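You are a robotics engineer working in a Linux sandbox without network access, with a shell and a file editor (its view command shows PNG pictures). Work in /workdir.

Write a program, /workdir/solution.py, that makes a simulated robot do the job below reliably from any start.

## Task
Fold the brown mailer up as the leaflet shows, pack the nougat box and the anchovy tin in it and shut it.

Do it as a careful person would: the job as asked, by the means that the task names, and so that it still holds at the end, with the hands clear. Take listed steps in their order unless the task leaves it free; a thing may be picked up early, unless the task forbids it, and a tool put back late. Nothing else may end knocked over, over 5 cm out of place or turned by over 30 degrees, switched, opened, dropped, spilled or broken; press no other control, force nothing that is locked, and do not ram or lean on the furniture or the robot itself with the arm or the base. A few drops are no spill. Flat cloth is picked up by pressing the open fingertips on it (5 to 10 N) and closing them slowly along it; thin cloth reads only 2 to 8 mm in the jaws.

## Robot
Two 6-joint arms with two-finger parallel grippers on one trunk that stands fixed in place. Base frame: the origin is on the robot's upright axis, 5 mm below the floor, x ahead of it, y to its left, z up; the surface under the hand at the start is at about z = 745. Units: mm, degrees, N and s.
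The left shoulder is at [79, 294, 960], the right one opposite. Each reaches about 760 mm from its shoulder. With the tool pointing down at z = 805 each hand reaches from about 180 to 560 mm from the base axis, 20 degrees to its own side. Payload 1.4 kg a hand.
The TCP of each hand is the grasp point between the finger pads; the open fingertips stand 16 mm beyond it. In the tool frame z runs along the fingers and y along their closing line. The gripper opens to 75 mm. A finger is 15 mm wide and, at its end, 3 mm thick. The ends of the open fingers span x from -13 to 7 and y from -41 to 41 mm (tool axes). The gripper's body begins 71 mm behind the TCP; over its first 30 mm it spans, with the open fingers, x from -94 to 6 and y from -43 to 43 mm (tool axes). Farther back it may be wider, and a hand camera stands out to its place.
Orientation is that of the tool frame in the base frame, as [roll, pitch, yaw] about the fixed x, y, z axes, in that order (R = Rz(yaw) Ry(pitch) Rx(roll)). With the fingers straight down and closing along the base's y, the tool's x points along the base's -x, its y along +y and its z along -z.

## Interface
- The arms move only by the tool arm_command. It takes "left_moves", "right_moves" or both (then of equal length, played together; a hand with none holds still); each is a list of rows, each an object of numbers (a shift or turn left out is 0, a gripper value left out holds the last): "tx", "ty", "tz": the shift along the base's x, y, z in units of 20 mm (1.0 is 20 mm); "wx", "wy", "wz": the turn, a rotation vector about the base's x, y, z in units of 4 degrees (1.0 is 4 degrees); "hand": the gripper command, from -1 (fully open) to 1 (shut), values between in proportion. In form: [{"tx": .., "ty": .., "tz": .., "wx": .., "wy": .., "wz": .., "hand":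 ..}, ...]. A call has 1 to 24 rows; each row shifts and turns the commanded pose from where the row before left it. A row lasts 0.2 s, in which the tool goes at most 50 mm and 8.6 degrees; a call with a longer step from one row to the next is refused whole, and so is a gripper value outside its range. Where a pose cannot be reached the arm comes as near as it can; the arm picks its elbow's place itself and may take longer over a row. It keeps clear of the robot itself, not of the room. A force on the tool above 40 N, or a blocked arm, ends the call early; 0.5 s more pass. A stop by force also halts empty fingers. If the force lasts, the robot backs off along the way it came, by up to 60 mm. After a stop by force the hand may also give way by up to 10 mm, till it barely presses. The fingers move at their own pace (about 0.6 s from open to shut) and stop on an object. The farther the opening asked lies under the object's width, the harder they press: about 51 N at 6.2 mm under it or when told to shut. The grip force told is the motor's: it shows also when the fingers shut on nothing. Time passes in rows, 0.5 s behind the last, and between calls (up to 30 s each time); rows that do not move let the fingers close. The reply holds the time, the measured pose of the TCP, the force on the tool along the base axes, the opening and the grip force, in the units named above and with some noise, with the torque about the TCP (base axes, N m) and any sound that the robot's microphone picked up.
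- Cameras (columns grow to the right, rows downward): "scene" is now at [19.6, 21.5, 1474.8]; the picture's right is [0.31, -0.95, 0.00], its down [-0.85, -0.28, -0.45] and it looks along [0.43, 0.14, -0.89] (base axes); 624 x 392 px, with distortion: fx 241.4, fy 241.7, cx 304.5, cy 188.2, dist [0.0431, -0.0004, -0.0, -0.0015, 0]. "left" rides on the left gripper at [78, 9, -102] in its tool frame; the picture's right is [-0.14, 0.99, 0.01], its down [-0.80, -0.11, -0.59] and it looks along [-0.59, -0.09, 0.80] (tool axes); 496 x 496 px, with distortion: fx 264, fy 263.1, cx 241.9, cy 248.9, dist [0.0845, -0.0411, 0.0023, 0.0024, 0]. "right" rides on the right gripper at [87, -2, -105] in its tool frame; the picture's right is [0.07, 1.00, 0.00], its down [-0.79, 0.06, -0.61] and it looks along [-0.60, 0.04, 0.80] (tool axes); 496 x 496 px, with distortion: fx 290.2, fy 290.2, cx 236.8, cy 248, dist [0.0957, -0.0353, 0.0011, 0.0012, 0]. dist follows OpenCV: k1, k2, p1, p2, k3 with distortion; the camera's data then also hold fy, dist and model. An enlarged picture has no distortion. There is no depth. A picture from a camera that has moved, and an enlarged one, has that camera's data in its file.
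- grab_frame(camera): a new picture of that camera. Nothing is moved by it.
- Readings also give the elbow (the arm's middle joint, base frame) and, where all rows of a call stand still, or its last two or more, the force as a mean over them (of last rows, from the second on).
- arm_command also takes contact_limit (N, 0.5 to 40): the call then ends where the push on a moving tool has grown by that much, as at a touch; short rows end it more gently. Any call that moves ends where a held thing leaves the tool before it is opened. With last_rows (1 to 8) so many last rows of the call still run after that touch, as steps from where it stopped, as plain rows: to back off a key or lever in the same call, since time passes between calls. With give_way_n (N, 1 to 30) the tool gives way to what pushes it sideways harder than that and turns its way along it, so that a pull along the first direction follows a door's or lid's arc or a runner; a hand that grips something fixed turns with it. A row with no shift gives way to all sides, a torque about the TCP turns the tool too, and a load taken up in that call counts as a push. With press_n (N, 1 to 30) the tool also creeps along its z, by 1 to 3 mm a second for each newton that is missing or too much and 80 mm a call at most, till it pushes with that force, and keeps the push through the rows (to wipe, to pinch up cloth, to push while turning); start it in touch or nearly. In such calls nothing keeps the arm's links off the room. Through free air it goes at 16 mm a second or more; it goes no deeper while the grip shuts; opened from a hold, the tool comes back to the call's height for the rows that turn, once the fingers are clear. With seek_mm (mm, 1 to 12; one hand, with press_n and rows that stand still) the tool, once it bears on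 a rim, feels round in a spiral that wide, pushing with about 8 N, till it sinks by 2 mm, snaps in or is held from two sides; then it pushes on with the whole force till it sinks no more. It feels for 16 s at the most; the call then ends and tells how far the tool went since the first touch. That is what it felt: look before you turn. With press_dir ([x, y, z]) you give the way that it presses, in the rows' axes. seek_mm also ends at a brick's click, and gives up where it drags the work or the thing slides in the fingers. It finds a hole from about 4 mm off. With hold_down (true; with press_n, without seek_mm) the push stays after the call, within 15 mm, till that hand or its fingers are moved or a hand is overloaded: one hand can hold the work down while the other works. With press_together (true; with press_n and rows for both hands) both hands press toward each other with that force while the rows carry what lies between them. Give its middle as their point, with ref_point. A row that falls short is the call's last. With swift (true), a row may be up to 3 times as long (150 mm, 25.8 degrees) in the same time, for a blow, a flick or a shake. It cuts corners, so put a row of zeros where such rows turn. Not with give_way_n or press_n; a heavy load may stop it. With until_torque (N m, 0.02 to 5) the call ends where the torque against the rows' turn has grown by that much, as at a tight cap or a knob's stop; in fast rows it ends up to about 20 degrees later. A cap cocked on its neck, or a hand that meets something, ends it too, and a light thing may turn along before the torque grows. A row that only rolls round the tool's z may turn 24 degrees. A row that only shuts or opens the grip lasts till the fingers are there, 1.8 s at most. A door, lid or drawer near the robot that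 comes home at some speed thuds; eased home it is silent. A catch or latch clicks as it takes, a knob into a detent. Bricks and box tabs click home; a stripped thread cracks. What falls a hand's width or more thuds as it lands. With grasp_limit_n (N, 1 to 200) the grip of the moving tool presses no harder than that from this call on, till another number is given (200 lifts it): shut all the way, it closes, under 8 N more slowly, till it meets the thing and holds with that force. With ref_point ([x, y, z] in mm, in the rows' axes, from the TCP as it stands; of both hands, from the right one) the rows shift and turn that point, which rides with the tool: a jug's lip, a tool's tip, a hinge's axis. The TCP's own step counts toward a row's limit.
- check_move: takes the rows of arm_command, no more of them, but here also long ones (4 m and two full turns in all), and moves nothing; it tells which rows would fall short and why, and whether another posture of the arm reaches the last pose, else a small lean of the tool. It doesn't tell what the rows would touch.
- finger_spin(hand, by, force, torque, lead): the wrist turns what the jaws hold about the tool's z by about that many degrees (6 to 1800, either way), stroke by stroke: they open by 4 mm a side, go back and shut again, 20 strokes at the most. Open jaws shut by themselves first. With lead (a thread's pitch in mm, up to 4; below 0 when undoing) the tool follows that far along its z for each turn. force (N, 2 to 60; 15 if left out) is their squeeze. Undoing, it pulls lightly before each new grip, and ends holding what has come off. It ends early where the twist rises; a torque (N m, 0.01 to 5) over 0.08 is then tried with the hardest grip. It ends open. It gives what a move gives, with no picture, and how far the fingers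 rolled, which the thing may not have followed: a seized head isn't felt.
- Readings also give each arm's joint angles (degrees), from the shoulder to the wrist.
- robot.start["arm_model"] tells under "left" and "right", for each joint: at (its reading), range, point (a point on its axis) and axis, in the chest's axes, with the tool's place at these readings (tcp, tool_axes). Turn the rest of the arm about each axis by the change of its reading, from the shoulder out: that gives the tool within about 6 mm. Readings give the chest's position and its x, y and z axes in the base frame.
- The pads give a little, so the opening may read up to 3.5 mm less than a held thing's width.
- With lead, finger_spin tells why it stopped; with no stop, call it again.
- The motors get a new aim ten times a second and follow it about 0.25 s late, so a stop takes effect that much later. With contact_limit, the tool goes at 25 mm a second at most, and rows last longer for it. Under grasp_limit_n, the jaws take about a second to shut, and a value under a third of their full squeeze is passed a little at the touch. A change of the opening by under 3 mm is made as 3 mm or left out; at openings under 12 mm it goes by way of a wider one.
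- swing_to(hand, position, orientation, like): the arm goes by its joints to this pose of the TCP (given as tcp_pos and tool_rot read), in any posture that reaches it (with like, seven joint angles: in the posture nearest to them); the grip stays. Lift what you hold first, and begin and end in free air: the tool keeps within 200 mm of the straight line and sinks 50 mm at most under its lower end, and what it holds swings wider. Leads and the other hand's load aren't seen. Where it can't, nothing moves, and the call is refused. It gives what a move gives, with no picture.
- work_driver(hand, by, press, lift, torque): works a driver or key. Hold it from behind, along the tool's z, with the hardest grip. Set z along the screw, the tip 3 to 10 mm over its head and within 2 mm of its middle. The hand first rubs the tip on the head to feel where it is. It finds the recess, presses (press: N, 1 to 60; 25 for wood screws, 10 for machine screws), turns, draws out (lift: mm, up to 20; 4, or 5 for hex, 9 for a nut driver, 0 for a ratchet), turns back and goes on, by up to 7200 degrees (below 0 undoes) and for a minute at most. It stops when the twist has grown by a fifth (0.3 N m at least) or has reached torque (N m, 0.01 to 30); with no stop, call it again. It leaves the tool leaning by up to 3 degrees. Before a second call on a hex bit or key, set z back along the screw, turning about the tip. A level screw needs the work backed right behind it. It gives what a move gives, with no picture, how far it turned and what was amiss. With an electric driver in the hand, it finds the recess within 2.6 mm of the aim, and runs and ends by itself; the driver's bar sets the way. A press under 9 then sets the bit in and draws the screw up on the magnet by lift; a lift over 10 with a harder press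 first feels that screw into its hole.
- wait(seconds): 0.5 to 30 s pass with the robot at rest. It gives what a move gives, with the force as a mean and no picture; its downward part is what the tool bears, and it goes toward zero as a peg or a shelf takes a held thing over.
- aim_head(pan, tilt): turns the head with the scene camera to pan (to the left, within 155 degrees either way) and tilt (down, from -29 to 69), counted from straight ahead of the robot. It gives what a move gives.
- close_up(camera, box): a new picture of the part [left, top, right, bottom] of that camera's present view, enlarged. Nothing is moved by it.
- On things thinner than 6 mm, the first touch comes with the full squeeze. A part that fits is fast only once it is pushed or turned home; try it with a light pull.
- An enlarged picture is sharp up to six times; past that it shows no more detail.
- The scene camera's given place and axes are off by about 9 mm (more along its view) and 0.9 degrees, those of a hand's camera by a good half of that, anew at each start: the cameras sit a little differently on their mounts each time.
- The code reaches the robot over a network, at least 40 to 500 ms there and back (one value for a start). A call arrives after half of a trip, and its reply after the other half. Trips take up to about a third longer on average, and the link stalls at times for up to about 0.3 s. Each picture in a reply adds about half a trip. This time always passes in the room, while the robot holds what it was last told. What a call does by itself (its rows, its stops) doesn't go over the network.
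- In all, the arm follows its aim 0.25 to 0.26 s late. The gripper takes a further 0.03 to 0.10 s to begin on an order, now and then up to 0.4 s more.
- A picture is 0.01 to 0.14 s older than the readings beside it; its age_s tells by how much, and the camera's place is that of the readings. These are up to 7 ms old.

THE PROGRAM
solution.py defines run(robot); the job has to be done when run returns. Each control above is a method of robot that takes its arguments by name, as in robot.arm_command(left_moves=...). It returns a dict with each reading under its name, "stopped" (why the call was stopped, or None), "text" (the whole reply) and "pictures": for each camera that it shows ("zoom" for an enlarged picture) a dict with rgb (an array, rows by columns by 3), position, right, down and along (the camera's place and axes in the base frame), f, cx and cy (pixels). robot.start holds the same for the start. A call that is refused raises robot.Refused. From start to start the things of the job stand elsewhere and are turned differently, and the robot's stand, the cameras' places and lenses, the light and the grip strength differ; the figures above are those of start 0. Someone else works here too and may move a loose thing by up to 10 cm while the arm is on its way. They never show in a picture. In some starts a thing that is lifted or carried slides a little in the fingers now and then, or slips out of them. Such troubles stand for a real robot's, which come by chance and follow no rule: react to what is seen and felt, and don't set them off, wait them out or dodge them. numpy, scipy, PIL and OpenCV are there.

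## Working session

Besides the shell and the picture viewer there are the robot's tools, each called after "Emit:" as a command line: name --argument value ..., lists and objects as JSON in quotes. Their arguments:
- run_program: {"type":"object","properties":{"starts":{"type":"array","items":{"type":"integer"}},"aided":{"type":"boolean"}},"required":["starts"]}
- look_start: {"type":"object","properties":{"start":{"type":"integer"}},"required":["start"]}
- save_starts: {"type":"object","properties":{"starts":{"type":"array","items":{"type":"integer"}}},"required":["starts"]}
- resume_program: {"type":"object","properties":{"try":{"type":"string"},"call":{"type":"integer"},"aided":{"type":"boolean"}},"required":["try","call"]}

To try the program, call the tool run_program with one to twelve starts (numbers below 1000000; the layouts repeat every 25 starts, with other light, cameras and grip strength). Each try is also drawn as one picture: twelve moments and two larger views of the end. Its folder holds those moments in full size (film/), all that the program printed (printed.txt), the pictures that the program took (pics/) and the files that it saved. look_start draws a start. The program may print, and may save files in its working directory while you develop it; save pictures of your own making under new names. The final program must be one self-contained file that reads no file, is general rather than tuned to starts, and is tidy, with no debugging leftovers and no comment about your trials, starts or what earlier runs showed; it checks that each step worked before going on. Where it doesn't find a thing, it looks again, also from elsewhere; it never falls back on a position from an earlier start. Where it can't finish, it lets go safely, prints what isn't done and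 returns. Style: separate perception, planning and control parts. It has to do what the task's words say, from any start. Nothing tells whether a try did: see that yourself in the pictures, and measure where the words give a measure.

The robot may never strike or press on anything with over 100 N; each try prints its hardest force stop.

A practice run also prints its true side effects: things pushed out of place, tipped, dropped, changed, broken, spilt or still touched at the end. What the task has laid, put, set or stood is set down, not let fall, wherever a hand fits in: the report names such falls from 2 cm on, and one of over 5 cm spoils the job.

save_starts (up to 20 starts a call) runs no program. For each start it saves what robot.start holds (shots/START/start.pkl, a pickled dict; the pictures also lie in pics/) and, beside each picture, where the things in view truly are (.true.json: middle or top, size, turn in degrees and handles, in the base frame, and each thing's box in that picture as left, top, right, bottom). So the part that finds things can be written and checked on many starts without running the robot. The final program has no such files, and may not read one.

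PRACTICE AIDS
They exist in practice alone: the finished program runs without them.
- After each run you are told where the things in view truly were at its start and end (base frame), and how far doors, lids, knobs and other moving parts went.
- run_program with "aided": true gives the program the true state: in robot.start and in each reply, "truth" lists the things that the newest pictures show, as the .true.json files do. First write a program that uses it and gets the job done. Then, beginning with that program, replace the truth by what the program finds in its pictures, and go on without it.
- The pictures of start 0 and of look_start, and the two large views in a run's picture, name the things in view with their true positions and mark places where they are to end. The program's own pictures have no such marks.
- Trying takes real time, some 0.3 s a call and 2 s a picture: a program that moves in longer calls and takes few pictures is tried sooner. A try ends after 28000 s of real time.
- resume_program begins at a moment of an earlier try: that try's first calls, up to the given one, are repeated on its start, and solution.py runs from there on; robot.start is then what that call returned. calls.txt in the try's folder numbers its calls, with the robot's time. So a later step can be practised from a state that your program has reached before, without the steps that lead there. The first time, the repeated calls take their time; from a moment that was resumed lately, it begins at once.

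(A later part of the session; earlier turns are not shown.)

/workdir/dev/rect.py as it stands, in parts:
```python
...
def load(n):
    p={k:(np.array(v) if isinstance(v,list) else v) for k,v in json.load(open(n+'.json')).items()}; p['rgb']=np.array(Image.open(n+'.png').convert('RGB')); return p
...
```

```bash
cd /workdir; cat dev/top.py | head -30; cat dev/an4.py; python3 - <<'E'
import json,glob
for s in range(25):
    T={}
    for f in glob.glob(f'/workdir/shots/{s}/**/*true.json',recursive=True):
        t=json.load(open(f)); t=t if isinstance(t,list) else t['things']
        for x in t: T[x['name']]=x
    print(s,*[(lambda t:f"{k[0]}({t['centre'][0]:.0f},{t['centre'][1]:.0f},{t['yaw']:.0f})" if t else '-')(T.get(n)) for k,n in (('M','brown mailer'),('L','mailer leaflet'),('N','nougat box'),('T','anchovy tin'))])
E
```

```text
exec(open('dev/base0.py').read())
import sys; sys.path.insert(0,'dev'); from mont import mont
ims=[]
for i in range(25):
    p=pickle.load(open(f'shots/{i}/start.pkl','rb'))['pictures']['scene']; z=json.load(open(f'shots/{i}/pics/000_scene.true.json'))['things'][0]['centre'][2]
    S=4
    y,x=np.meshgrid(np.arange(720,-720,-S),np.arange(950,50,-S))
    q=proj(p,np.c_[x.ravel(),y.ravel(),0*x.ravel()+z]).reshape(*x.shape,2).astype('f4')
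    M=cv2.remap(p['rgb'],q[...,0],q[...,1],cv2.INTER_LINEAR)
    for xx in (200,400,600,800):
        for yy in range(-600,601,200): cv2.drawMarker(M,((720-yy)//S,(950-xx)//S),(0,255,0) if yy else (255,0,255),0,6)
    ims.append(M)
mont(ims,5,labels=list(range(25)))
exec(open('dev/base0.py').read()); exec(open('dev/flat0.py').read())
np.set_printoptions(precision=2,formatter={'float':lambda x:'%5.2f'%x})
D=pickle.load(open('dev/cal.pkl','rb'))
import sys
SIG=dict(off=[3]*6,mt=[6]*3,mr=[.6]*3,bt=[15]*3,br=[1]*2,flex=[2]*4,gain=[.02]*6,back=[.4]*6,link=[3]*2,ecc=[.5]*12)
def grav(h,q):
    s2=np.sin(np.radians(q[1]))*264; f=np.sin(np.radians(q[1]+q[2]-13.8))*252; ph=np.radians(q[1]+q[2]+q[3]); w=np.sin(ph)*(74+90*np.cos(np.radians(q[4]))); w5=np.cos(ph)*np.sin(np.radians(q[4]))*90
    return np.array([(s2*3+f*1.9+w*1.)/1000,(f*1.9+w)/500,w/160,w5/90])
def model(h,o,P):
    q=o['q']; q=q+P['off']+P['gain']*(q-[0,40,80,40,0,0])+P['back']*o['sg']+P['ecc'][:6]*np.sin(np.radians(q))+P['ecc'][6:]*np.cos(np.radians(q)); q[1:5]+=P['flex']*grav(h,o['q'])
    p,R=fk(h,q); p=p+Rz(q[0])@(Ry(q[1])@[0,0,P['link'][0]]+Ry(q[1]+q[2]-13.8)@[0,0,P['link'][1]]); b=np.array([60,300*SG[h],900]); Rb=rv([*P['br'],0]); p=b+Rb@(p-b)+P['bt']; R=Rb@R
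    return p+R@P['mt'],R@rv(P['mr'])
for use in ('off mt mr','off mt mr bt','off mt mr bt br','off mt mr bt flex','off mt mr bt back','off mt mr bt gain','off mt mr bt flex back','off mt mr bt flex back gain br link'):
 use=use.split(); print(use); RR=[]
 for st in D:
  for h in SG:
    O=[o for o in D[st][h] if np.median(abs(o['r']))<.3 and len(o['r'])>80]
    for o in O:
        s=o['state']; o['p']=np.array(s[h+'_tcp_pos']); o['Rt']=Rot.from_euler('xyz',s[h+'_tool_rot'],degrees=True).as_matrix(); o['q']=joints(h,s)
        dR=o['R']@o['R0'].T; o['pm']=o['t']+dR@(o['p']-o['t0']); o['Rm']=dR@o['Rt']; o['sg']=np.clip((ik(h,*o['cmd'])-o['q'])/.3,-1,1)
    def un(x):
        P={k:np.zeros(len(v)) for k,v in SIG.items()}; i=0
        for k in use: n=len(SIG[k]); P[k]=x[i:i+n]*SIG[k]; i+=n
        return P
    def err(x):
        P=un(x); out=[]
        for o in O:
            p,R=model(h,o,P); out.append(np.r_[p-o['pm'],logr(R@o['Rm'].T)])
        return np.array(out)
    r=least_squares(lambda x:np.r_[(err(x)/[1,1,1,.3,.3,.3]).ravel(),x],np.zeros(sum(len(SIG[k]) for k in use)),loss='soft_l1',max_nfev=12)
    RR.append(err(r.x))
    if len(use)==6: print(st,h,err(r.x).std(0),{k:un(r.x)[k].round(2).tolist() for k in use})
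 print('  ->',np.vstack(RR).std(0))
0 M(375,78,-71) - N(330,462,44) T(382,-292,9)
1 M(480,114,-72) - N(461,516,-109) T(535,-206,-36)
2 M(462,202,-100) - N(468,491,17) T(459,-78,162)
3 M(375,-83,-83) - N(499,216,142) T(349,-456,149)
4 M(405,170,-174) - N(393,462,31) T(382,-194,121)
5 M(450,-121,-107) - N(595,167,126) T(374,-380,-35)
6 M(292,138,-70) - N(241,533,-19) T(387,-98,12)
7 M(465,-73,-105) - N(461,237,-81) T(418,-465,104)
8 M(414,80,-63) - N(394,475,127) T(470,-245,-9)
9 M(362,42,-78) - N(373,-394,135) T(453,316,-49)
10 M(509,151,8) L(670,-186,-85) N(399,477,-166) T(463,-33,-17)
11 M(428,-39,-106) - N(328,-423,108) T(599,254,134)
12 M(371,-13,-87) L(588,-421,-107) N(438,332,-54) T(311,-292,-157)
13 M(470,102,143) - N(298,-346,99) T(515,331,19)
14 M(476,1,-70) - N(548,-389,-104) T(548,339,141)
15 M(458,-8,35) - N(466,341,-27) T(422,-328,-137)
16 M(385,-4,-90) L(501,-462,-118) N(308,-323,109) T(465,285,5)
17 M(408,-27,-93) - N(372,-348,-54) T(442,347,32)
18 M(464,137,-78) - N(536,508,24) T(457,-228,-164)
19 M(410,-26,-75) - N(436,301,-85) T(386,-321,-35)
20 M(393,163,-97) - N(301,420,-162) T(385,-281,-42)
21 M(471,66,-92) - N(374,-314,-148) T(517,358,-162)
22 M(469,74,-76) - N(436,-301,-117) T(401,414,98)
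23 M(443,118,-94) - N(523,442,141) T(383,-288,159)
24 M(464,58,-61) - N(554,356,30) T(545,-338,-48)
```

View /workdir/dev/all0.png

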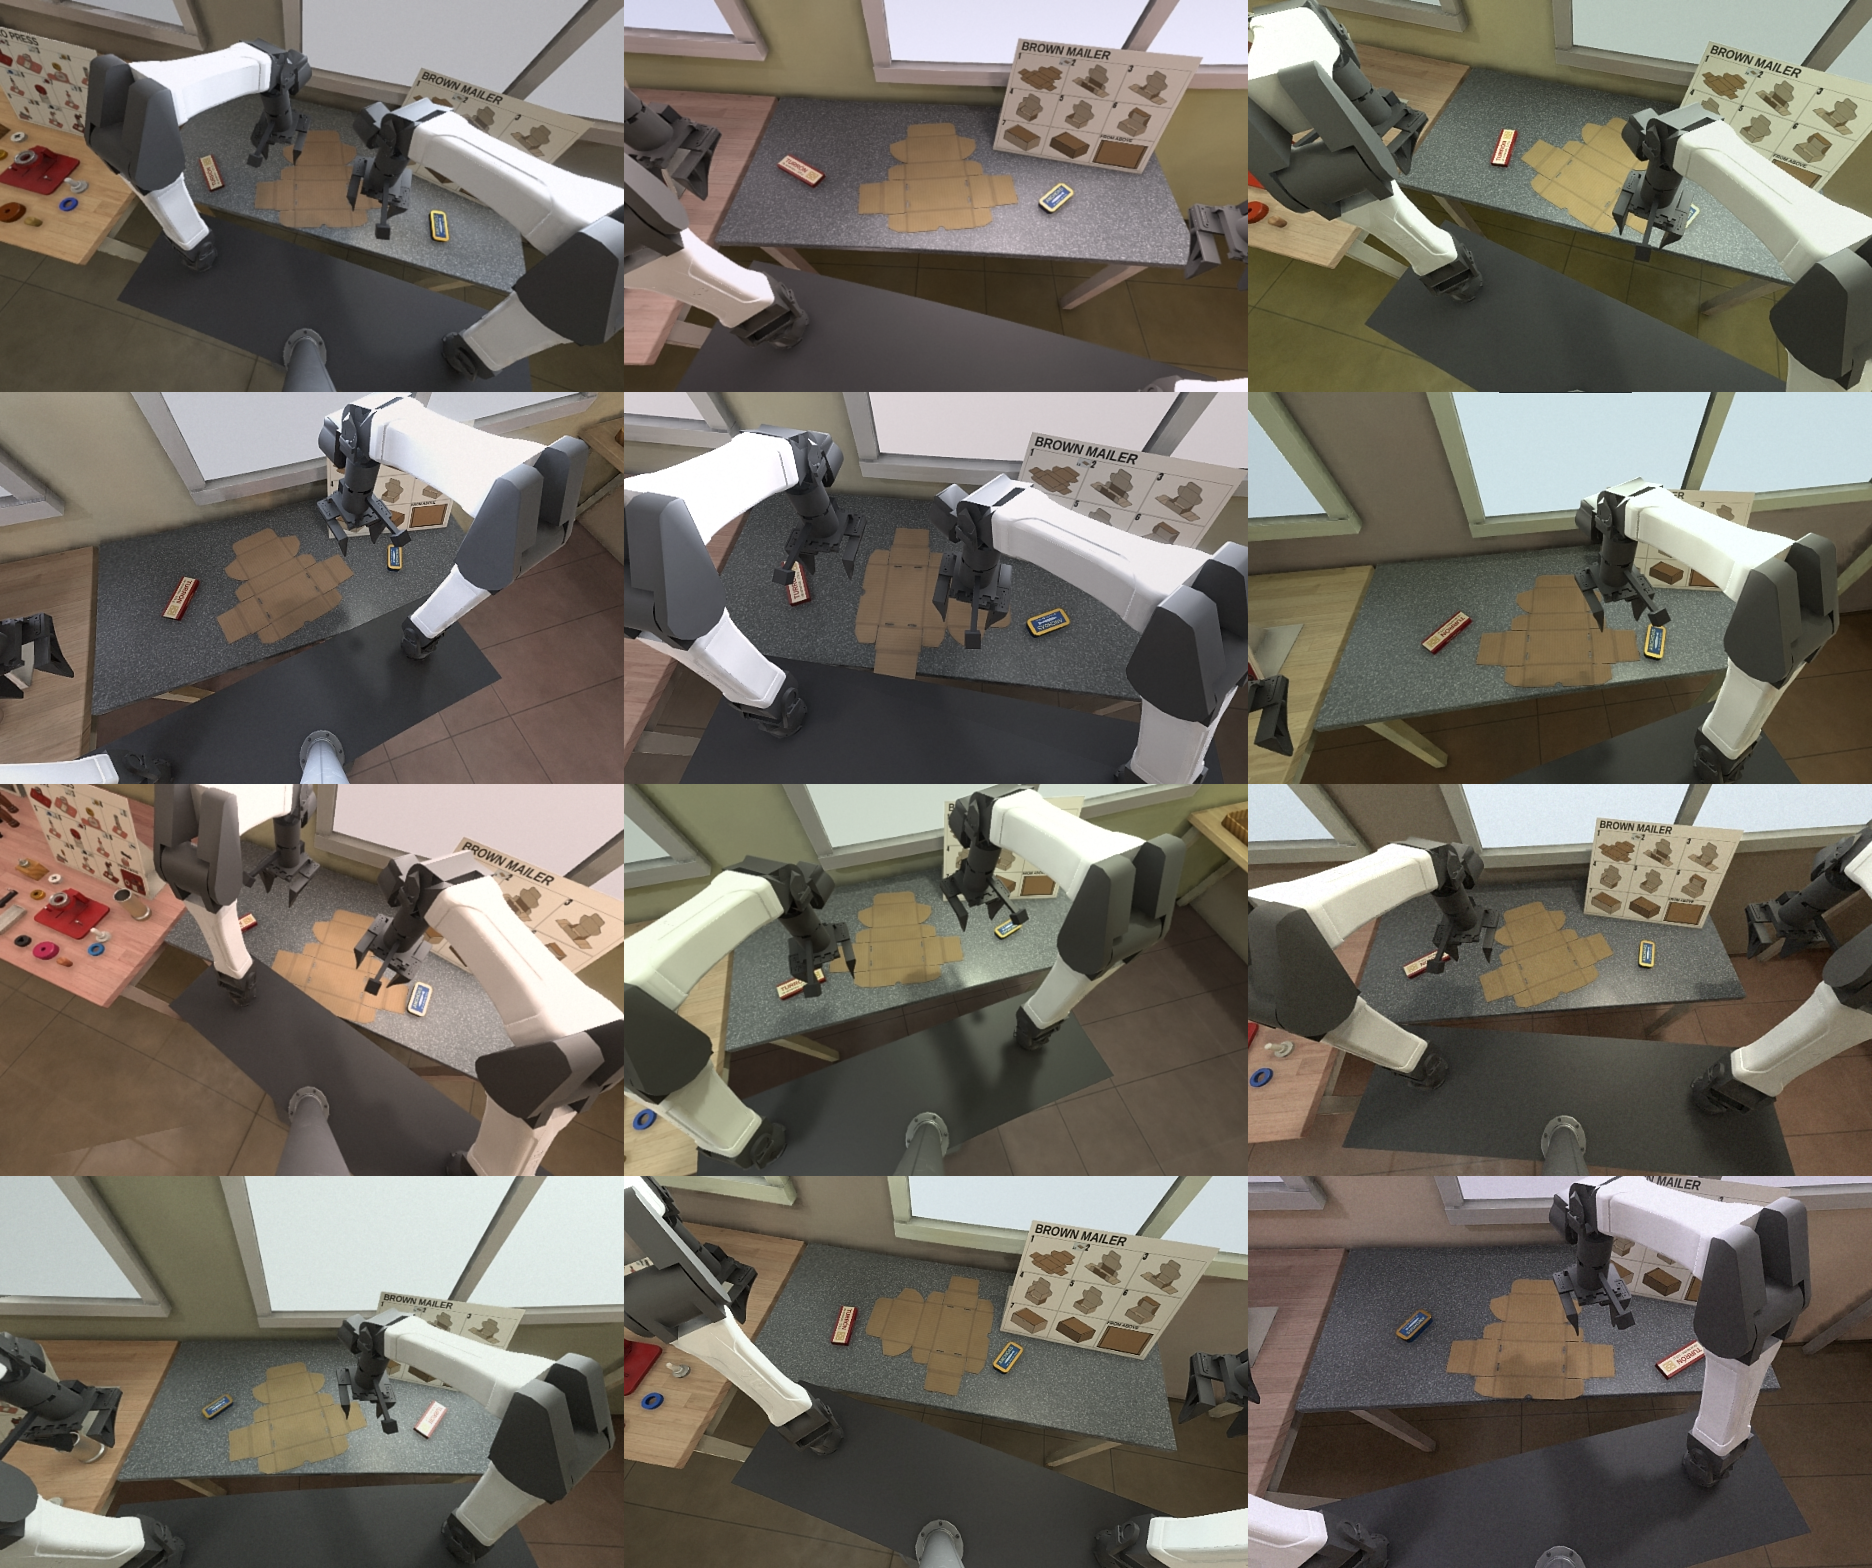

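```bash
cd /workdir; ls; ls dev dev/exp; cat dev/base0.py
```

```text
dev
pics
runs
shots
solution.py
start0
dev:
all0.png
all1.png
an1.py
an2.py
an3.py
an4.py
an5.py
an6.py
an7.py
base0.py
blank.png
cal.pkl
ctl0.py
dry.py
exp
flat0.py
geo.py
kin0.py
leaf.png
m.png
mont.py
rect.py
summ.py
top.py

dev/exp:
e1.py
e10.py
e11.py
e2.py
e3.py
e4.py
e5.py
e6.py
e7.py
e8.py
e9.py
import numpy as np, time, pickle, json, cv2
from scipy.spatial.transform import Rotation as Rot
from PIL import Image
np.set_printoptions(precision=1, suppress=True, linewidth=200)
def rv(v): return Rot.from_rotvec(np.radians(np.asarray(v,float))).as_matrix()
def logr(R): return np.degrees(Rot.from_matrix(R).as_rotvec())
def unit(v): v=np.asarray(v,float); return v/np.linalg.norm(v)
DOWN=np.diag([-1.,1,-1])
def frame(z,x=None,y=None):
    z=unit(z)
    if x is not None:
        x=unit(np.asarray(x,float)-z*np.dot(x,z)); y=np.cross(z,x)
    else:
        y=unit(np.asarray(y,float)-z*np.dot(y,z)); x=np.cross(y,z)
    return np.array([x,y,z]).T
class Bot:
    def __init__(s,robot):
        s.r=robot; s.last=robot.start; s.log=[]; s.truth={}
        s.cmd={h:s.pose(h) for h in ('left','right')}
        s.note('start',{},robot.start)
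    def pose(s,h,r=None):
        r=r or s.last
        return np.array(r[h+'_tcp_pos'],float),Rot.from_euler('xyz',r[h+'_tool_rot'],degrees=True).as_matrix()
    def note(s,name,kw,r):
        e={k:v for k,v in r.items() if k!='pictures'}
        e['call']=name; e['kw']=kw; e['cmd']={h:(p.copy(),R.copy()) for h,(p,R) in s.cmd.items()}; e['wall']=time.time()
        s.log.append(e)
        if 'left_tcp_pos' in r: s.last=r
        for t in r.get('truth',[]) or []: s.truth[t['name'].replace('brown mailer ','')]=t
    def call(s,name,**kw):
        r=getattr(s.r,name)(**kw); s.note(name,kw,r); return r
    def pic(s,cam,box=None,tag=None):
        r=s.call('grab_frame',camera=cam) if box is None else s.call('close_up',camera=cam,box=[float(b) for b in box])
        p=dict(r['pictures'][cam if box is None else 'zoom']); p['cam']=cam; p['tag']=tag
        s.log[-1]['pic']=p; s.log[-1]['state']={k:v for k,v in s.last.items() if k not in('pictures','text','truth')}
        return p
    def save(s): pickle.dump(s.log,open('log.pkl','wb'))
    def move(s,left=None,right=None,step=30,astep=7,hand={},settle=0,**kw):
        T={h:t for h,t in (('left',left),('right',right)) if t is not None}
        n=1
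        for h,(p,R) in T.items():
            n=max(n,np.linalg.norm(p-s.cmd[h][0])/step,np.linalg.norm(logr(R@s.cmd[h][1].T))/astep)
        n=int(np.ceil(n)); rows={}
        for h,(p,R) in T.items():
            d=(np.asarray(p)-s.cmd[h][0])/n/20; w=logr(R@s.cmd[h][1].T)/n/4
            row=dict(zip(('tx','ty','tz','wx','wy','wz'),map(float,[*d,*w])))
            if h in hand: row['hand']=hand[h]
            rows[h]=[row]*n+[{'tx':0.0}]*settle
        for h,(p,R) in T.items(): s.cmd[h]=(np.array(p,float),R.copy())
        for i in range(0,n+settle,24):
            r=s.call('arm_command',**{h+'_moves':v[i:i+24] for h,v in rows.items()},**kw)
            if r['stopped']:
                print('STOP',r['stopped']); break
        return r
    def rep(s,h,tag=''):
        p,R=s.pose(h)
        print(tag,h,'t',s.last['time_s'],'p',p,'err',p-s.cmd[h][0],logr(R@s.cmd[h][1].T),'F',s.last[h+'_ft_force'],'w',s.last[h+'_grip_width'])
def proj(p,X):
    X=np.atleast_2d(X)-p['position']; z=X@p['along']; x=X@p['right']/z; y=X@p['down']/z
    if 'dist' in p:
        k1,k2,p1,p2,k3=p['dist']; r2=x*x+y*y; k=1+k1*r2+k2*r2*r2
        x,y=x*k+2*p1*x*y+p2*(r2+2*x*x),y*k+p1*(r2+2*y*y)+2*p2*x*y
    return np.c_[p['cx']+p['f']*x,p['cy']+p.get('fy',p['f'])*y]
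def boxof(p,X,m=5):
    u=proj(p,X); H,W=p['rgb'].shape[:2]
    return [max(0,u[:,0].min()-m),max(0,u[:,1].min()-m),min(W,u[:,0].max()+m),min(H,u[:,1].max()+m)]
SG={'left':1,'right':-1}
def Rx(a): a=np.radians(a); c,s=np.cos(a),np.sin(a); return np.array([[1,0,0],[0,c,-s],[0,s,c]])
def Ry(a): a=np.radians(a); c,s=np.cos(a),np.sin(a); return np.array([[c,0,s],[0,1,0],[-s,0,c]])
def Rz(a): a=np.radians(a); c,s=np.cos(a),np.sin(a); return np.array([[c,-s,0],[s,c,0],[0,0,1]])
def joints(h,r):
    q=r[h+'_joint angles']; s=SG[h]; return np.array([-s*q[0],q[1],q[3],q[4],s*(q[5]-90),s*q[6]])
def fk(h,q):
    R=Rz(q[0]); p=np.array([60,300.*SG[h],960])+R@[20,0,0]
    R=R@Ry(q[1]); p=p+R@[0,0,264]
    R=R@Ry(q[2]-90); p=p+R@[245,0,60]
    R=R@Ry(q[3]-90); p=p+R@[0,0,-74]
    R=R@Rx(q[4])@Rz(q[5]); return p+R@[-44,0,-166.3],R@DOWN
def ik(h,p,R):
    W=np.asarray(p,float)-R@[44,0,166.3]-[60,300*SG[h],960]; psi=np.degrees(np.arctan2(W[1],W[0]))
    phi,al,ga=Rot.from_matrix(Rz(-psi)@R@DOWN).as_euler('YXZ',degrees=True)
    w=Rz(-psi)@W-Ry(phi)@[0,0,-74]-[20,0,0]; d=np.hypot(w[0],w[2]); L1,L2=264,np.hypot(245,60); off=np.degrees(np.arctan2(60,245))
    bend=np.degrees(np.arccos(np.clip((d*d-L1*L1-L2*L2)/2/L1/L2,-1,1)))
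    q2=np.degrees(np.arctan2(w[0],w[2])-np.arctan2(L2*np.sin(np.radians(bend)),L1+L2*np.cos(np.radians(bend))))
    q4=bend+off
    return np.array([psi,q2,q4,phi+180-q2-q4,al,ga])
def jac(h,q):
    p,R=fk(h,q); J=np.zeros((6,6))
    for i in range(6):
        d=np.zeros(6); d[i]=1e-3; p2,R2=fk(h,q+d); J[:,i]=np.r_[(p2-p)/1000,np.radians(logr(R2@R.T))]/np.radians(1e-3)
    return J
LO=np.array([-140,-88,2,-88,-88,-118.]); HI=np.array([140,118,175,88,88,118.])
def feasible(h,p,R,m=3):
    q=ik(h,p,R); return np.all(q>LO+m) and np.all(q<HI-m) and q[2]>25 and np.linalg.norm(fk(h,q)[0]-p)<0.5
PARK={h:(np.array([270,SG[h]*430,980.]),DOWN) for h in SG}
def run(robot):
    import sys,traceback
    so=sys.stdout; sys.stdout=open('out.txt','w')
    b=Bot(robot)
    try: go(b)
    except Exception: traceback.print_exc(file=so)
    finally: b.save(); sys.stdout.close(); sys.stdout=so
```

```bash
cd /workdir; cat dev/ctl0.py; cat dev/dry.py; cat dev/mont.py; cat dev/flat0.py
```

```text
def grav(q):
    s2=np.sin(np.radians(q[1]))*264; f=np.sin(np.radians(q[1]+q[2]-13.8))*252; ph=np.radians(q[1]+q[2]+q[3]); w=np.sin(ph)*(74+90*np.cos(np.radians(q[4]))); w5=np.cos(ph)*np.sin(np.radians(q[4]))*90
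    return np.array([0,(s2*3+f*1.9+w*1.)/1000,(f*1.9+w)/500,w/160,w5/90,0])
KP=np.array([80,80,80,10,10,10.])
class Arm:
    def __init__(s,b,h,P):
        s.b=b; s.h=h; s.P={k:np.array(v) for k,v in P.items()}; s.q=joints(h,b.last); s.s=np.zeros(6); s.F=np.zeros(6); s.integ=np.zeros(6)
        s.fr=s.P['fr']; s.bias=s.P['bias']; s.w=b.last[h+'_grip_width']
    def fk(s,q):
        p,R=fk(s.h,q+s.P['off']+s.P['flex']*grav(q)); return p+s.P['bt']+R@[0,0,16],R
    def ik(s,p,R):
        qt=ik(s.h,p-s.P['bt']-R@[0,0,16],R); q=qt-s.P['off']; q=qt-s.P['off']-s.P['flex']*grav(q); q=qt-s.P['off']-s.P['flex']*grav(q)
        if np.linalg.norm(s.fk(q)[0]-p)>1 or (q<LO+1.5).any() or (q>HI-1.5).any() or q[2]<18: raise ValueError(f'unreachable {s.h} {p} {q}')
        return q
    def now(s): return s.fk(s.qnow())
    def qnow(s): return ik(s.h,*s.b.pose(s.h))
    def goal(s): return s.fk(s.q)
    def plan(s,wps,v=20,va=6):
        out=[]; p0,R0=s.goal(); F0=s.F; w0=s.w; q0=s.q
        for w in wps:
            p=np.array(w.get('p',p0),float)+w.get('d',0); R=w.get('R',R0); F=np.r_[np.array(w.get('F',F0),float),0,0,0][:6]; wd=w.get('w',w0); r=logr(R@R0.T)
            n=int(np.ceil(max(w.get('n',1),np.linalg.norm(p-p0)/w.get('v',v),np.linalg.norm(r)/va))); q1=s.ik(p,R)
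            if w.get('j'): n=max(n,int(abs(q1-q0).max()/4)+1)
            for t in np.arange(1,n+1)/n: out.append((q0+(q1-q0)*t if w.get('j') else s.ik(p0+(p-p0)*t,rv(r*t)@R0),F0+(F-F0)*t,w0+(wd-w0)*t))
            p0,R0,F0,w0,q0=p,R,F,wd,q1
        return out
    def row(s,q,F,w):
        s.s=np.clip(s.s+(q-s.q)/.12,-1,1); s.q=q; s.F=F; s.w=w
        qc=q+s.bias+s.fr*s.s+s.integ
        if F.any():
            R=fk(s.h,q)[1]; qc=qc+np.degrees(jac(s.h,q).T@np.r_[F[:3],F[3:]+np.cross(R[:,2]*.016,F[:3])]/KP)
        qc=np.clip(qc,LO+.7,HI-.7); qc[2]=max(qc[2],17)
        p,R=fk(s.h,qc); p0,R0=s.b.cmd[s.h]; d=p-p0; r=logr(R@R0.T)
        d*=min(1,49/(np.linalg.norm(d)+1e-9)); r*=min(1,8.4/(np.linalg.norm(r)+1e-9)); s.b.cmd[s.h]=(p0+d,rv(r)@R0)
        return dict(zip(('tx','ty','tz','wx','wy','wz','hand'),map(float,[*d/20,*r/4,np.clip(1-w/37.5,-1,1)])))
    def lag(s): return ik(s.h,*s.b.cmd[s.h])-s.qnow()
    def rep(s,tag=''):
        p,R=s.now(); g,G=s.goal(); print(tag,s.h[0],f"#{len(s.b.log)-1}",'p',p,'e',p-g,logr(R@G.T),'lag',s.lag(),'F',s.b.last[s.h+'_ft_force'],'w',s.b.last[s.h+'_grip_width'])
def play(b,plans,**kw):
    n=max(len(p) for p in plans.values())
    for i in range(0,n,24):
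        rows={a.h+'_moves':[a.row(*p[min(k,len(p)-1)]) for k in range(i,min(n,i+24))] for a,p in plans.items()}
        r=b.call('arm_command',**rows,**kw)
        odd=[l for l in r['text'].split('\n') if not l.startswith(('time_s','left_','right_','chest','head','left joints','right joints'))]
        if odd or r['stopped']: print('NOTE',odd,r['stopped'])
    return r
def mv(a,*wps,v=20,**kw): return play(a.b,{a:a.plan(wps,v)},**kw)
def settle(a,n=3,tol=.7):
    for i in range(n):
        if np.linalg.norm(a.now()[0]-a.goal()[0])<tol: break
        e=a.q-a.qnow(); big=abs(e)>.05; same=big&(a.s*np.sign(e)>.9); a.integ[same]+=e[same]; a.s[big]=np.sign(e[big])
        mv(a,{})
def angles(b,tag='',cams=('left','right')):
    b.truth={}
    for c in cams: b.pic(c,tag=f'{c[0]}_{tag}')
    m=b.truth.get('brown mailer',{})
    print('  >>',tag,m.get('centre'),m.get('yaw'),m.get('tilt'),{''.join(w[0] for w in k.split()):t['now'] for k,t in sorted(b.truth.items()) if abs(t.get('now',0))>0})
CAL16={'left':{'off': [-0.16, -1.94, 1.42, -0.75, -0.39, 3.55],'bt': [2.63, 5.15, -3.27], 'flex': [0,1.04, 0.03, 1.0, 0.27,0],'fr':[.25,1.6,1.2,.9,.8,.7],'bias':[-.1,.25,-.9,.55,0,.1]},
 'right':{'off': [-0.05, -2.28, 0.48, -2.08, -2.27, -0.7],'bt': [-13.45, 7.07, -6.66], 'flex': [0,1.64, -0.73, 0.7, 0.01,0],'fr':[.25,1.5,1.1,.7,.72,.52],'bias':[-.03,-.27,-.1,-.1,0,.1]}}
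import sys,pickle,os,copy,numpy as np
from scipy.spatial.transform import Rotation as Rot
class Fake:
    class Refused(Exception): pass
    def __init__(s,S,G): s.start=pickle.load(open(f'/workdir/shots/{S}/start.pkl','rb')); s.s=copy.copy(s.start); s.s['text']=''; s.s['stopped']=None; s.G=G; s.n=0
    def put(s,h,p,R):
        s.s[h+'_tcp_pos']=list(p); s.s[h+'_tool_rot']=list(R.as_euler('xyz',degrees=True)); q=s.G['ik'](h,np.array(p),R.as_matrix()); g=s.G['SG'][h]; s.s[h+'_joint angles']=[-g*q[0],q[1],0,q[2],q[3],90+g*q[4],g*q[5]]
    def arm_command(s,**k):
        for h in('left','right'):
            for r in k.get(h+'_moves',[]):
                s.put(h,np.array(s.s[h+'_tcp_pos'])+[20*r.get(c,0) for c in('tx','ty','tz')],Rot.from_rotvec([4*r.get(c,0) for c in('wx','wy','wz')],degrees=True)*Rot.from_euler('xyz',s.s[h+'_tool_rot'],degrees=True))
        return copy.copy(s.s)
    def swing_to(s,hand,position,orientation,**k): s.put(hand,position,Rot.from_euler('xyz',orientation,degrees=True)); return copy.copy(s.s)
    def close_up(s,camera,box): return dict(pictures={'zoom':s.start['pictures'][camera]},text='')
    def __getattr__(s,n): return lambda **k: copy.copy(s.s)
G={'__name__':'sol'}; exec(open('/workdir/solution.py').read(),G); os.makedirs('/tmp/dry',exist_ok=True); os.chdir('/tmp/dry'); G['run'](Fake(int(sys.argv[1]),G)); print('dry done')
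import sys,pickle,glob,numpy as np,cv2
from PIL import Image
def lastrun(k=-1): return sorted(glob.glob('/workdir/runs/*'),key=lambda s:int(s.split('/')[-1].split('_')[0]))[k]
def mont(ims,cols=3,out='/workdir/dev/m.png',labels=None,scale=1):
    h=max(i.shape[0] for i in ims); w=max(i.shape[1] for i in ims); rows=-(-len(ims)//cols)
    M=np.zeros((rows*h,cols*w,3),np.uint8)
    for k,i in enumerate(ims):
        y,x=k//cols*h,k%cols*w; M[y:y+i.shape[0],x:x+i.shape[1]]=i[...,:3]
        if labels: cv2.putText(M,str(labels[k]),(x+4,y+int(16/scale)),0,0.55/scale,(255,255,0),max(1,int(round(1/scale))),cv2.LINE_AA)
    if scale!=1: M=cv2.resize(M,None,fx=scale,fy=scale,interpolation=cv2.INTER_AREA if scale<1 else cv2.INTER_CUBIC)
    Image.fromarray(M).save(out)
if __name__=='__main__':
    import re
    L=pickle.load(open(lastrun()+'/log.pkl','rb'))
    pat=sys.argv[1]; cols=int(sys.argv[2]) if len(sys.argv)>2 else 3; sc=float(sys.argv[3]) if len(sys.argv)>3 else 1
    P=[e['pic'] for e in L if 'pic' in e and e['pic']['tag'] and re.search(pat,e['pic']['tag'])]
    mont([p['rgb'] for p in P],cols,labels=[p['tag'] for p in P],scale=sc)
from scipy.optimize import least_squares
from scipy import ndimage as ndi
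def _half():
    notch=[(11*np.sin(a),-115+11*np.cos(a)) for a in np.radians([0,30,60,90])]
    tuck=[(53.1+24*np.cos(a),250.3+24*np.sin(a)) for a in np.radians([0,22.5,45,67.5,90])]
    return notch+[(90,-115),(90,-113.2),(115,-111.1),(139,-97.3),(139,-61),(136,-57.2),(136,-55.3),(154.3,-55.3),(154.3,-51.2),(219,-48.3),
      (219,-38.5),(221.7,-37.2),(221.7,-20),(219,-18.2),(219,18.2),(221.7,20),(221.7,37.2),(219,38.5),(219,48.3),(154.3,51.2),(154.3,55.3),(136,55.3),(136,57.2),(139,61),(139,97.3),(115,111.1),(90,113.2),(90,115),(82,115),
      (82,117.9),(89.7,119.2),(96,121.8),(107,128.8),(116,137.7),(124,147.9),(133.2,162),(133.2,195.1),(82,212.5),(82,219.7),(77.1,219.7)]+tuck
HALF=np.array(_half()); OUT=np.r_[HALF,HALF[:0:-1]*[-1,1]]
def sample_outline(poly,step=4):
    P=[];N=[];I=[]
    for i,(a,b) in enumerate(zip(poly,np.roll(poly,-1,0))):
        L=np.linalg.norm(b-a)
        if L<7: continue
        d=(b-a)/L
        for t in np.linspace(2.5,L-2.5,max(1,int(L/step))): P.append(a+d*t); N.append([d[1],-d[0]]); I.append(i)
    return np.c_[P,np.zeros(len(P))],np.c_[N,np.zeros(len(P))],np.array(I)
OP,ON,OI=sample_outline(OUT)
_k=abs(OP[:,0])<220; OP,ON,OI=OP[_k],ON[_k],OI[_k]
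def camRt(p): return np.array([p['right'],p['down'],p['along']]).T,np.array(p['position'])
def withRt(p,R,t): return dict(p,right=R[:,0],down=R[:,1],along=R[:,2],position=t)
def brown(p,inside):
    im=p['rgb'].astype('f4'); 
    f=im[...,0]-im[...,2]
    return f
def samp(im,u): return cv2.remap(im,u[...,0].astype('f4'),u[...,1].astype('f4'),cv2.INTER_LINEAR,borderMode=cv2.BORDER_REPLICATE)
def edges(p,f,X,Nn,rng):
    u=proj(p,X); T=np.cross([0,0,1.],Nn); t=proj(p,X+T*.5)-u; t/=np.linalg.norm(t,axis=1)[:,None]; n=np.c_[t[:,1],-t[:,0]]
    n*=np.sign(((proj(p,X+Nn*.5)-u)*n).sum(1))[:,None]
    H,W=f.shape; d=(X-p['position']); z=d@p['along']
    ok=(u[:,0]>3)&(u[:,0]<W-4)&(u[:,1]>3)&(u[:,1]<H-4)&(z>0.55*np.linalg.norm(d,axis=1))
    s=np.arange(-rng-4,rng+4.01,.5); U=u[:,None]+s[None,:,None]*n[:,None]; v=samp(f,U)
    g=-ndi.gaussian_filter1d(v,1.6,axis=1,order=1); g[:,:8]=0; g[:,-8:]=0
    k=g.argmax(1).clip(8,len(s)-9); i=np.arange(len(k)); a,b,c=g[i,k-1],g[i,k],g[i,k+1]
    o=s[k]+.25*(a-c)/np.minimum(a-2*b+c,-1e-6); ok&=(v[i,k-6]-v[i,k+6]>18)&(k>8)&(k<len(s)-9)
    e=u+o[:,None]*n
    if 'mask' in p: ok&=samp(p['mask'],e[None])[0]==0
    return ok,e,n
def fitcam(ps,c,B,ranges=(25,25,14,8,4,3,2)):
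    X=(OP+[0,0,1.5])@B.T+c; Nn=ON@B.T; R,t=camRt(ps[0]); R=Rot.from_matrix(R).as_matrix(); F=[brown(p,None) for p in ps]
    for rg in ranges:
        E=[edges(withRt(p,R,t),f,X,Nn,rg) for p,f in zip(ps,F)]
        def res(x): 
            R2=rv(x[3:])@R
            return np.concatenate([((proj(withRt(p,R2,t+x[:3]),X[ok])-e[ok])*n[ok]).sum(1) for p,(ok,e,n) in zip(ps,E)]+[x*[.02,.02,.02,.05,.05,.05]*rg/3])
        r=least_squares(res,np.zeros(6),loss='cauchy',f_scale=rg/6); R=rv(r.x[3:])@R; t=t+r.x[:3]
    return R,t,r.fun[:-6],E,np.linalg.inv(r.jac.T@r.jac)
def handmask(p):
    im=cv2.GaussianBlur(p['rgb'],(0,0),1).astype('f4')
    return None
```

```bash
cd /workdir; cat dev/exp/e10.py; cat dev/exp/e11.py; cat dev/an4.py
```

```text
def go(b):
    for h in CAL16: CAL16[h]['fr']=[.36,1.2,.85,.65,.65,.53]; CAL16[h]['bias']=[0,-.2,-.2,0,0,0]
    b.call('aim_head',pan=0,tilt=62); sc=b.pic('scene')
    for h in SG:
        p=np.array([300,SG[h]*250,900.]); b.cmd[h]=(p,DOWN); r=b.call('swing_to',hand=h,position=list(p),orientation=[180,0,180])
    L,R=Arm(b,'left',CAL16['left']),Arm(b,'right',CAL16['right']); T=734.8; TR=732
    def shot(tag,z=False):
        angles(b,tag,['left'])
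        if z: b.pic('left',boxof(b.log[-1]['pic'],np.array([[250,-40,730],[380,-40,810]])),'z_'+tag)
    R0=Rx(10)@Rz(90)@DOWN
    def at(a,w,fa=0,fb=0,dz=0,x=336):
        Rt=Ry(a)@R0; o=-Rt[:,1]*w/2
        return dict(p=np.array([x,-45,TR+3+dz])-o,R=Rt,F=np.r_[0,0,-fa-fb,np.cross(o/1000,[0,0,fb-fa])])
    play(b,{L:L.plan([dict(p=[300,260,T+70],R=Rx(-60)@Rz(80)@DOWN,w=74,j=1)],35),R:R.plan([dict(at(-2.5,75,dz=40),w=75,j=1)],35)}); R.rep()
    mv(R,dict(at(-2.5,75),v=8),dict(at(-2.5,75,18,4),n=3),{})
    def fw(): return b.truth.get('front wall',{}).get('now',30)
    def wrench(): print('   T',b.last['right_torque'],b.last['right_grip_force'])
    for k in range(3):
        w=max(0,61*np.cos(np.radians(fw()))) if k else 63
        if k and fw()>52: break
        mv(R,dict(at(-2.5 if k==0 else 0,w+4,18,3 if k==0 else 0),w=0),dict(n=4),grasp_limit_n=10); R.rep(); shot('pinch')
        mv(R,*[at(t,w,16,0) for t in np.linspace(0,38,12)[1:]]); R.rep(); wrench(); shot(f'k{k}',1)
        mv(R,dict(at(38,w+10,10),w=w+10),dict(n=3),*[at(t,w+10,10,0) for t in np.linspace(38,0,8)[1:]]); shot('open',1)
        b.call('wait',seconds=8); shot('wait')
    for A in (0,15,35):
        mv(R,dict(at(0,3,12),w=0,n=5),dict(n=4)); R.rep(); shot('pinch')
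        mv(R,*[at(t,3,12,0) for t in np.linspace(0,A,8)[1:]]); R.rep(); wrench(); shot(f'A{A}',1)
        mv(R,dict(at(A,60,10),w=60,n=4),*[at(t,60,10,0) for t in np.linspace(A,0,8)[1:]]); shot('open')
    b.call('wait',seconds=20); shot('wait',1)
    mv(R,dict(F=[0,0,0]),dict(d=[0,0,90]),dict(p=[270,-45,TR+90],w=0),dict(p=[270,-45,TR+45]))
    for A in (130,150,170):
        mv(R,*[dict(p=[328-45*np.cos(np.radians(a)),-45,TR+5+45*np.sin(np.radians(a))]) for a in range(60,A+1,10)]); R.rep(); shot(f'p{A}',1)
        mv(R,*[dict(p=[328-45*np.cos(np.radians(a)),-45,TR+5+45*np.sin(np.radians(a))]) for a in range(A,69,-10)],dict(p=[280,-45,TR+45])); shot('rel')
    b.call('wait',seconds=20); shot('wait',1)
def go(b):
    for h in CAL16: CAL16[h]['fr']=[.36,1.2,.85,.65,.65,.53]; CAL16[h]['bias']=[0,-.2,-.2,0,0,0]
    for h in SG:
        p=np.array([300,SG[h]*250,900.]); b.cmd[h]=(p,DOWN); r=b.call('swing_to',hand=h,position=list(p),orientation=[180,0,180])
    L,R=Arm(b,'left',CAL16['left']),Arm(b,'right',CAL16['right']); T=734.8; TR=732
    def shot(tag):
        b.truth={}; b.pic('left',tag='l_'+tag); print('  >>',tag,b.last['time_s'],b.truth.get('front wall',{}).get('now'),b.truth.get('brown mailer',{}).get('centre'))
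    B=Rz(16); C=np.array([437,-12,0.])
    R0=Rx(25)@Ry(-20)@Rz(96)@DOWN; H=C+B@[-54,-30,TR+1.5]
    def at(a,r,f=0,**k):
        c,s=np.cos(np.radians(a)),np.sin(np.radians(a)); u=B@[-c,0,s]; n=B@[s,0,c]
        return dict(p=H+r*u-4*n,R=R0,F=f*n,**k)
    play(b,{L:L.plan([dict(p=C+B@[40,60,T+60],R=Rx(-30)@Rz(-70)@DOWN,w=50,j=1)],35),R:R.plan([dict(p=H+B@[-60,0,70],R=R0,w=0,j=1)],35)})
    mv(L,dict(d=[0,0,-57],v=10),dict(F=[0,0,-25],n=3)); L.rep()
    mv(R,dict(at(40,52),v=10))
    a0=52
    for A,hold in ((120,0),(120,3),(120,25),(150,0),(150,25),(178,0),(178,3),(178,25)):
        mv(R,*[at(a,48,(a-a0)/22) for a in np.linspace(a0,A,12)],{}); R.rep(); shot(f'p{A}')
        if hold: b.call('wait',seconds=hold); shot('held')
        mv(R,*[at(a,48,max(0,a-a0)/30) for a in np.linspace(A,45,12)]); shot('rel'); a0=b.truth.get('front wall',{}).get('now',60)-3
    b.call('wait',seconds=30); shot('wait');b.call('wait',seconds=30); shot('wait')
exec(open('dev/base0.py').read()); exec(open('dev/flat0.py').read())
np.set_printoptions(precision=2,formatter={'float':lambda x:'%5.2f'%x})
D=pickle.load(open('dev/cal.pkl','rb'))
import sys
SIG=dict(off=[3]*6,mt=[6]*3,mr=[.6]*3,bt=[15]*3,br=[1]*2,flex=[2]*4,gain=[.02]*6,back=[.4]*6,link=[3]*2,ecc=[.5]*12)
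def grav(h,q):
    s2=np.sin(np.radians(q[1]))*264; f=np.sin(np.radians(q[1]+q[2]-13.8))*252; ph=np.radians(q[1]+q[2]+q[3]); w=np.sin(ph)*(74+90*np.cos(np.radians(q[4]))); w5=np.cos(ph)*np.sin(np.radians(q[4]))*90
    return np.array([(s2*3+f*1.9+w*1.)/1000,(f*1.9+w)/500,w/160,w5/90])
def model(h,o,P):
    q=o['q']; q=q+P['off']+P['gain']*(q-[0,40,80,40,0,0])+P['back']*o['sg']+P['ecc'][:6]*np.sin(np.radians(q))+P['ecc'][6:]*np.cos(np.radians(q)); q[1:5]+=P['flex']*grav(h,o['q'])
    p,R=fk(h,q); p=p+Rz(q[0])@(Ry(q[1])@[0,0,P['link'][0]]+Ry(q[1]+q[2]-13.8)@[0,0,P['link'][1]]); b=np.array([60,300*SG[h],900]); Rb=rv([*P['br'],0]); p=b+Rb@(p-b)+P['bt']; R=Rb@R
    return p+R@P['mt'],R@rv(P['mr'])
for use in ('off mt mr','off mt mr bt','off mt mr bt br','off mt mr bt flex','off mt mr bt back','off mt mr bt gain','off mt mr bt flex back','off mt mr bt flex back gain br link'):
 use=use.split(); print(use); RR=[]
 for st in D:
  for h in SG:
    O=[o for o in D[st][h] if np.median(abs(o['r']))<.3 and len(o['r'])>80]
    for o in O:
        s=o['state']; o['p']=np.array(s[h+'_tcp_pos']); o['Rt']=Rot.from_euler('xyz',s[h+'_tool_rot'],degrees=True).as_matrix(); o['q']=joints(h,s)
        dR=o['R']@o['R0'].T; o['pm']=o['t']+dR@(o['p']-o['t0']); o['Rm']=dR@o['Rt']; o['sg']=np.clip((ik(h,*o['cmd'])-o['q'])/.3,-1,1)
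    def un(x):
        P={k:np.zeros(len(v)) for k,v in SIG.items()}; i=0
        for k in use: n=len(SIG[k]); P[k]=x[i:i+n]*SIG[k]; i+=n
        return P
    def err(x):
        P=un(x); out=[]
        for o in O:
            p,R=model(h,o,P); out.append(np.r_[p-o['pm'],logr(R@o['Rm'].T)])
        return np.array(out)
    r=least_squares(lambda x:np.r_[(err(x)/[1,1,1,.3,.3,.3]).ravel(),x],np.zeros(sum(len(SIG[k]) for k in use)),loss='soft_l1',max_nfev=12)
    RR.append(err(r.x))
    if len(use)==6: print(st,h,err(r.x).std(0),{k:un(r.x)[k].round(2).tolist() for k in use})
 print('  ->',np.vstack(RR).std(0))
```

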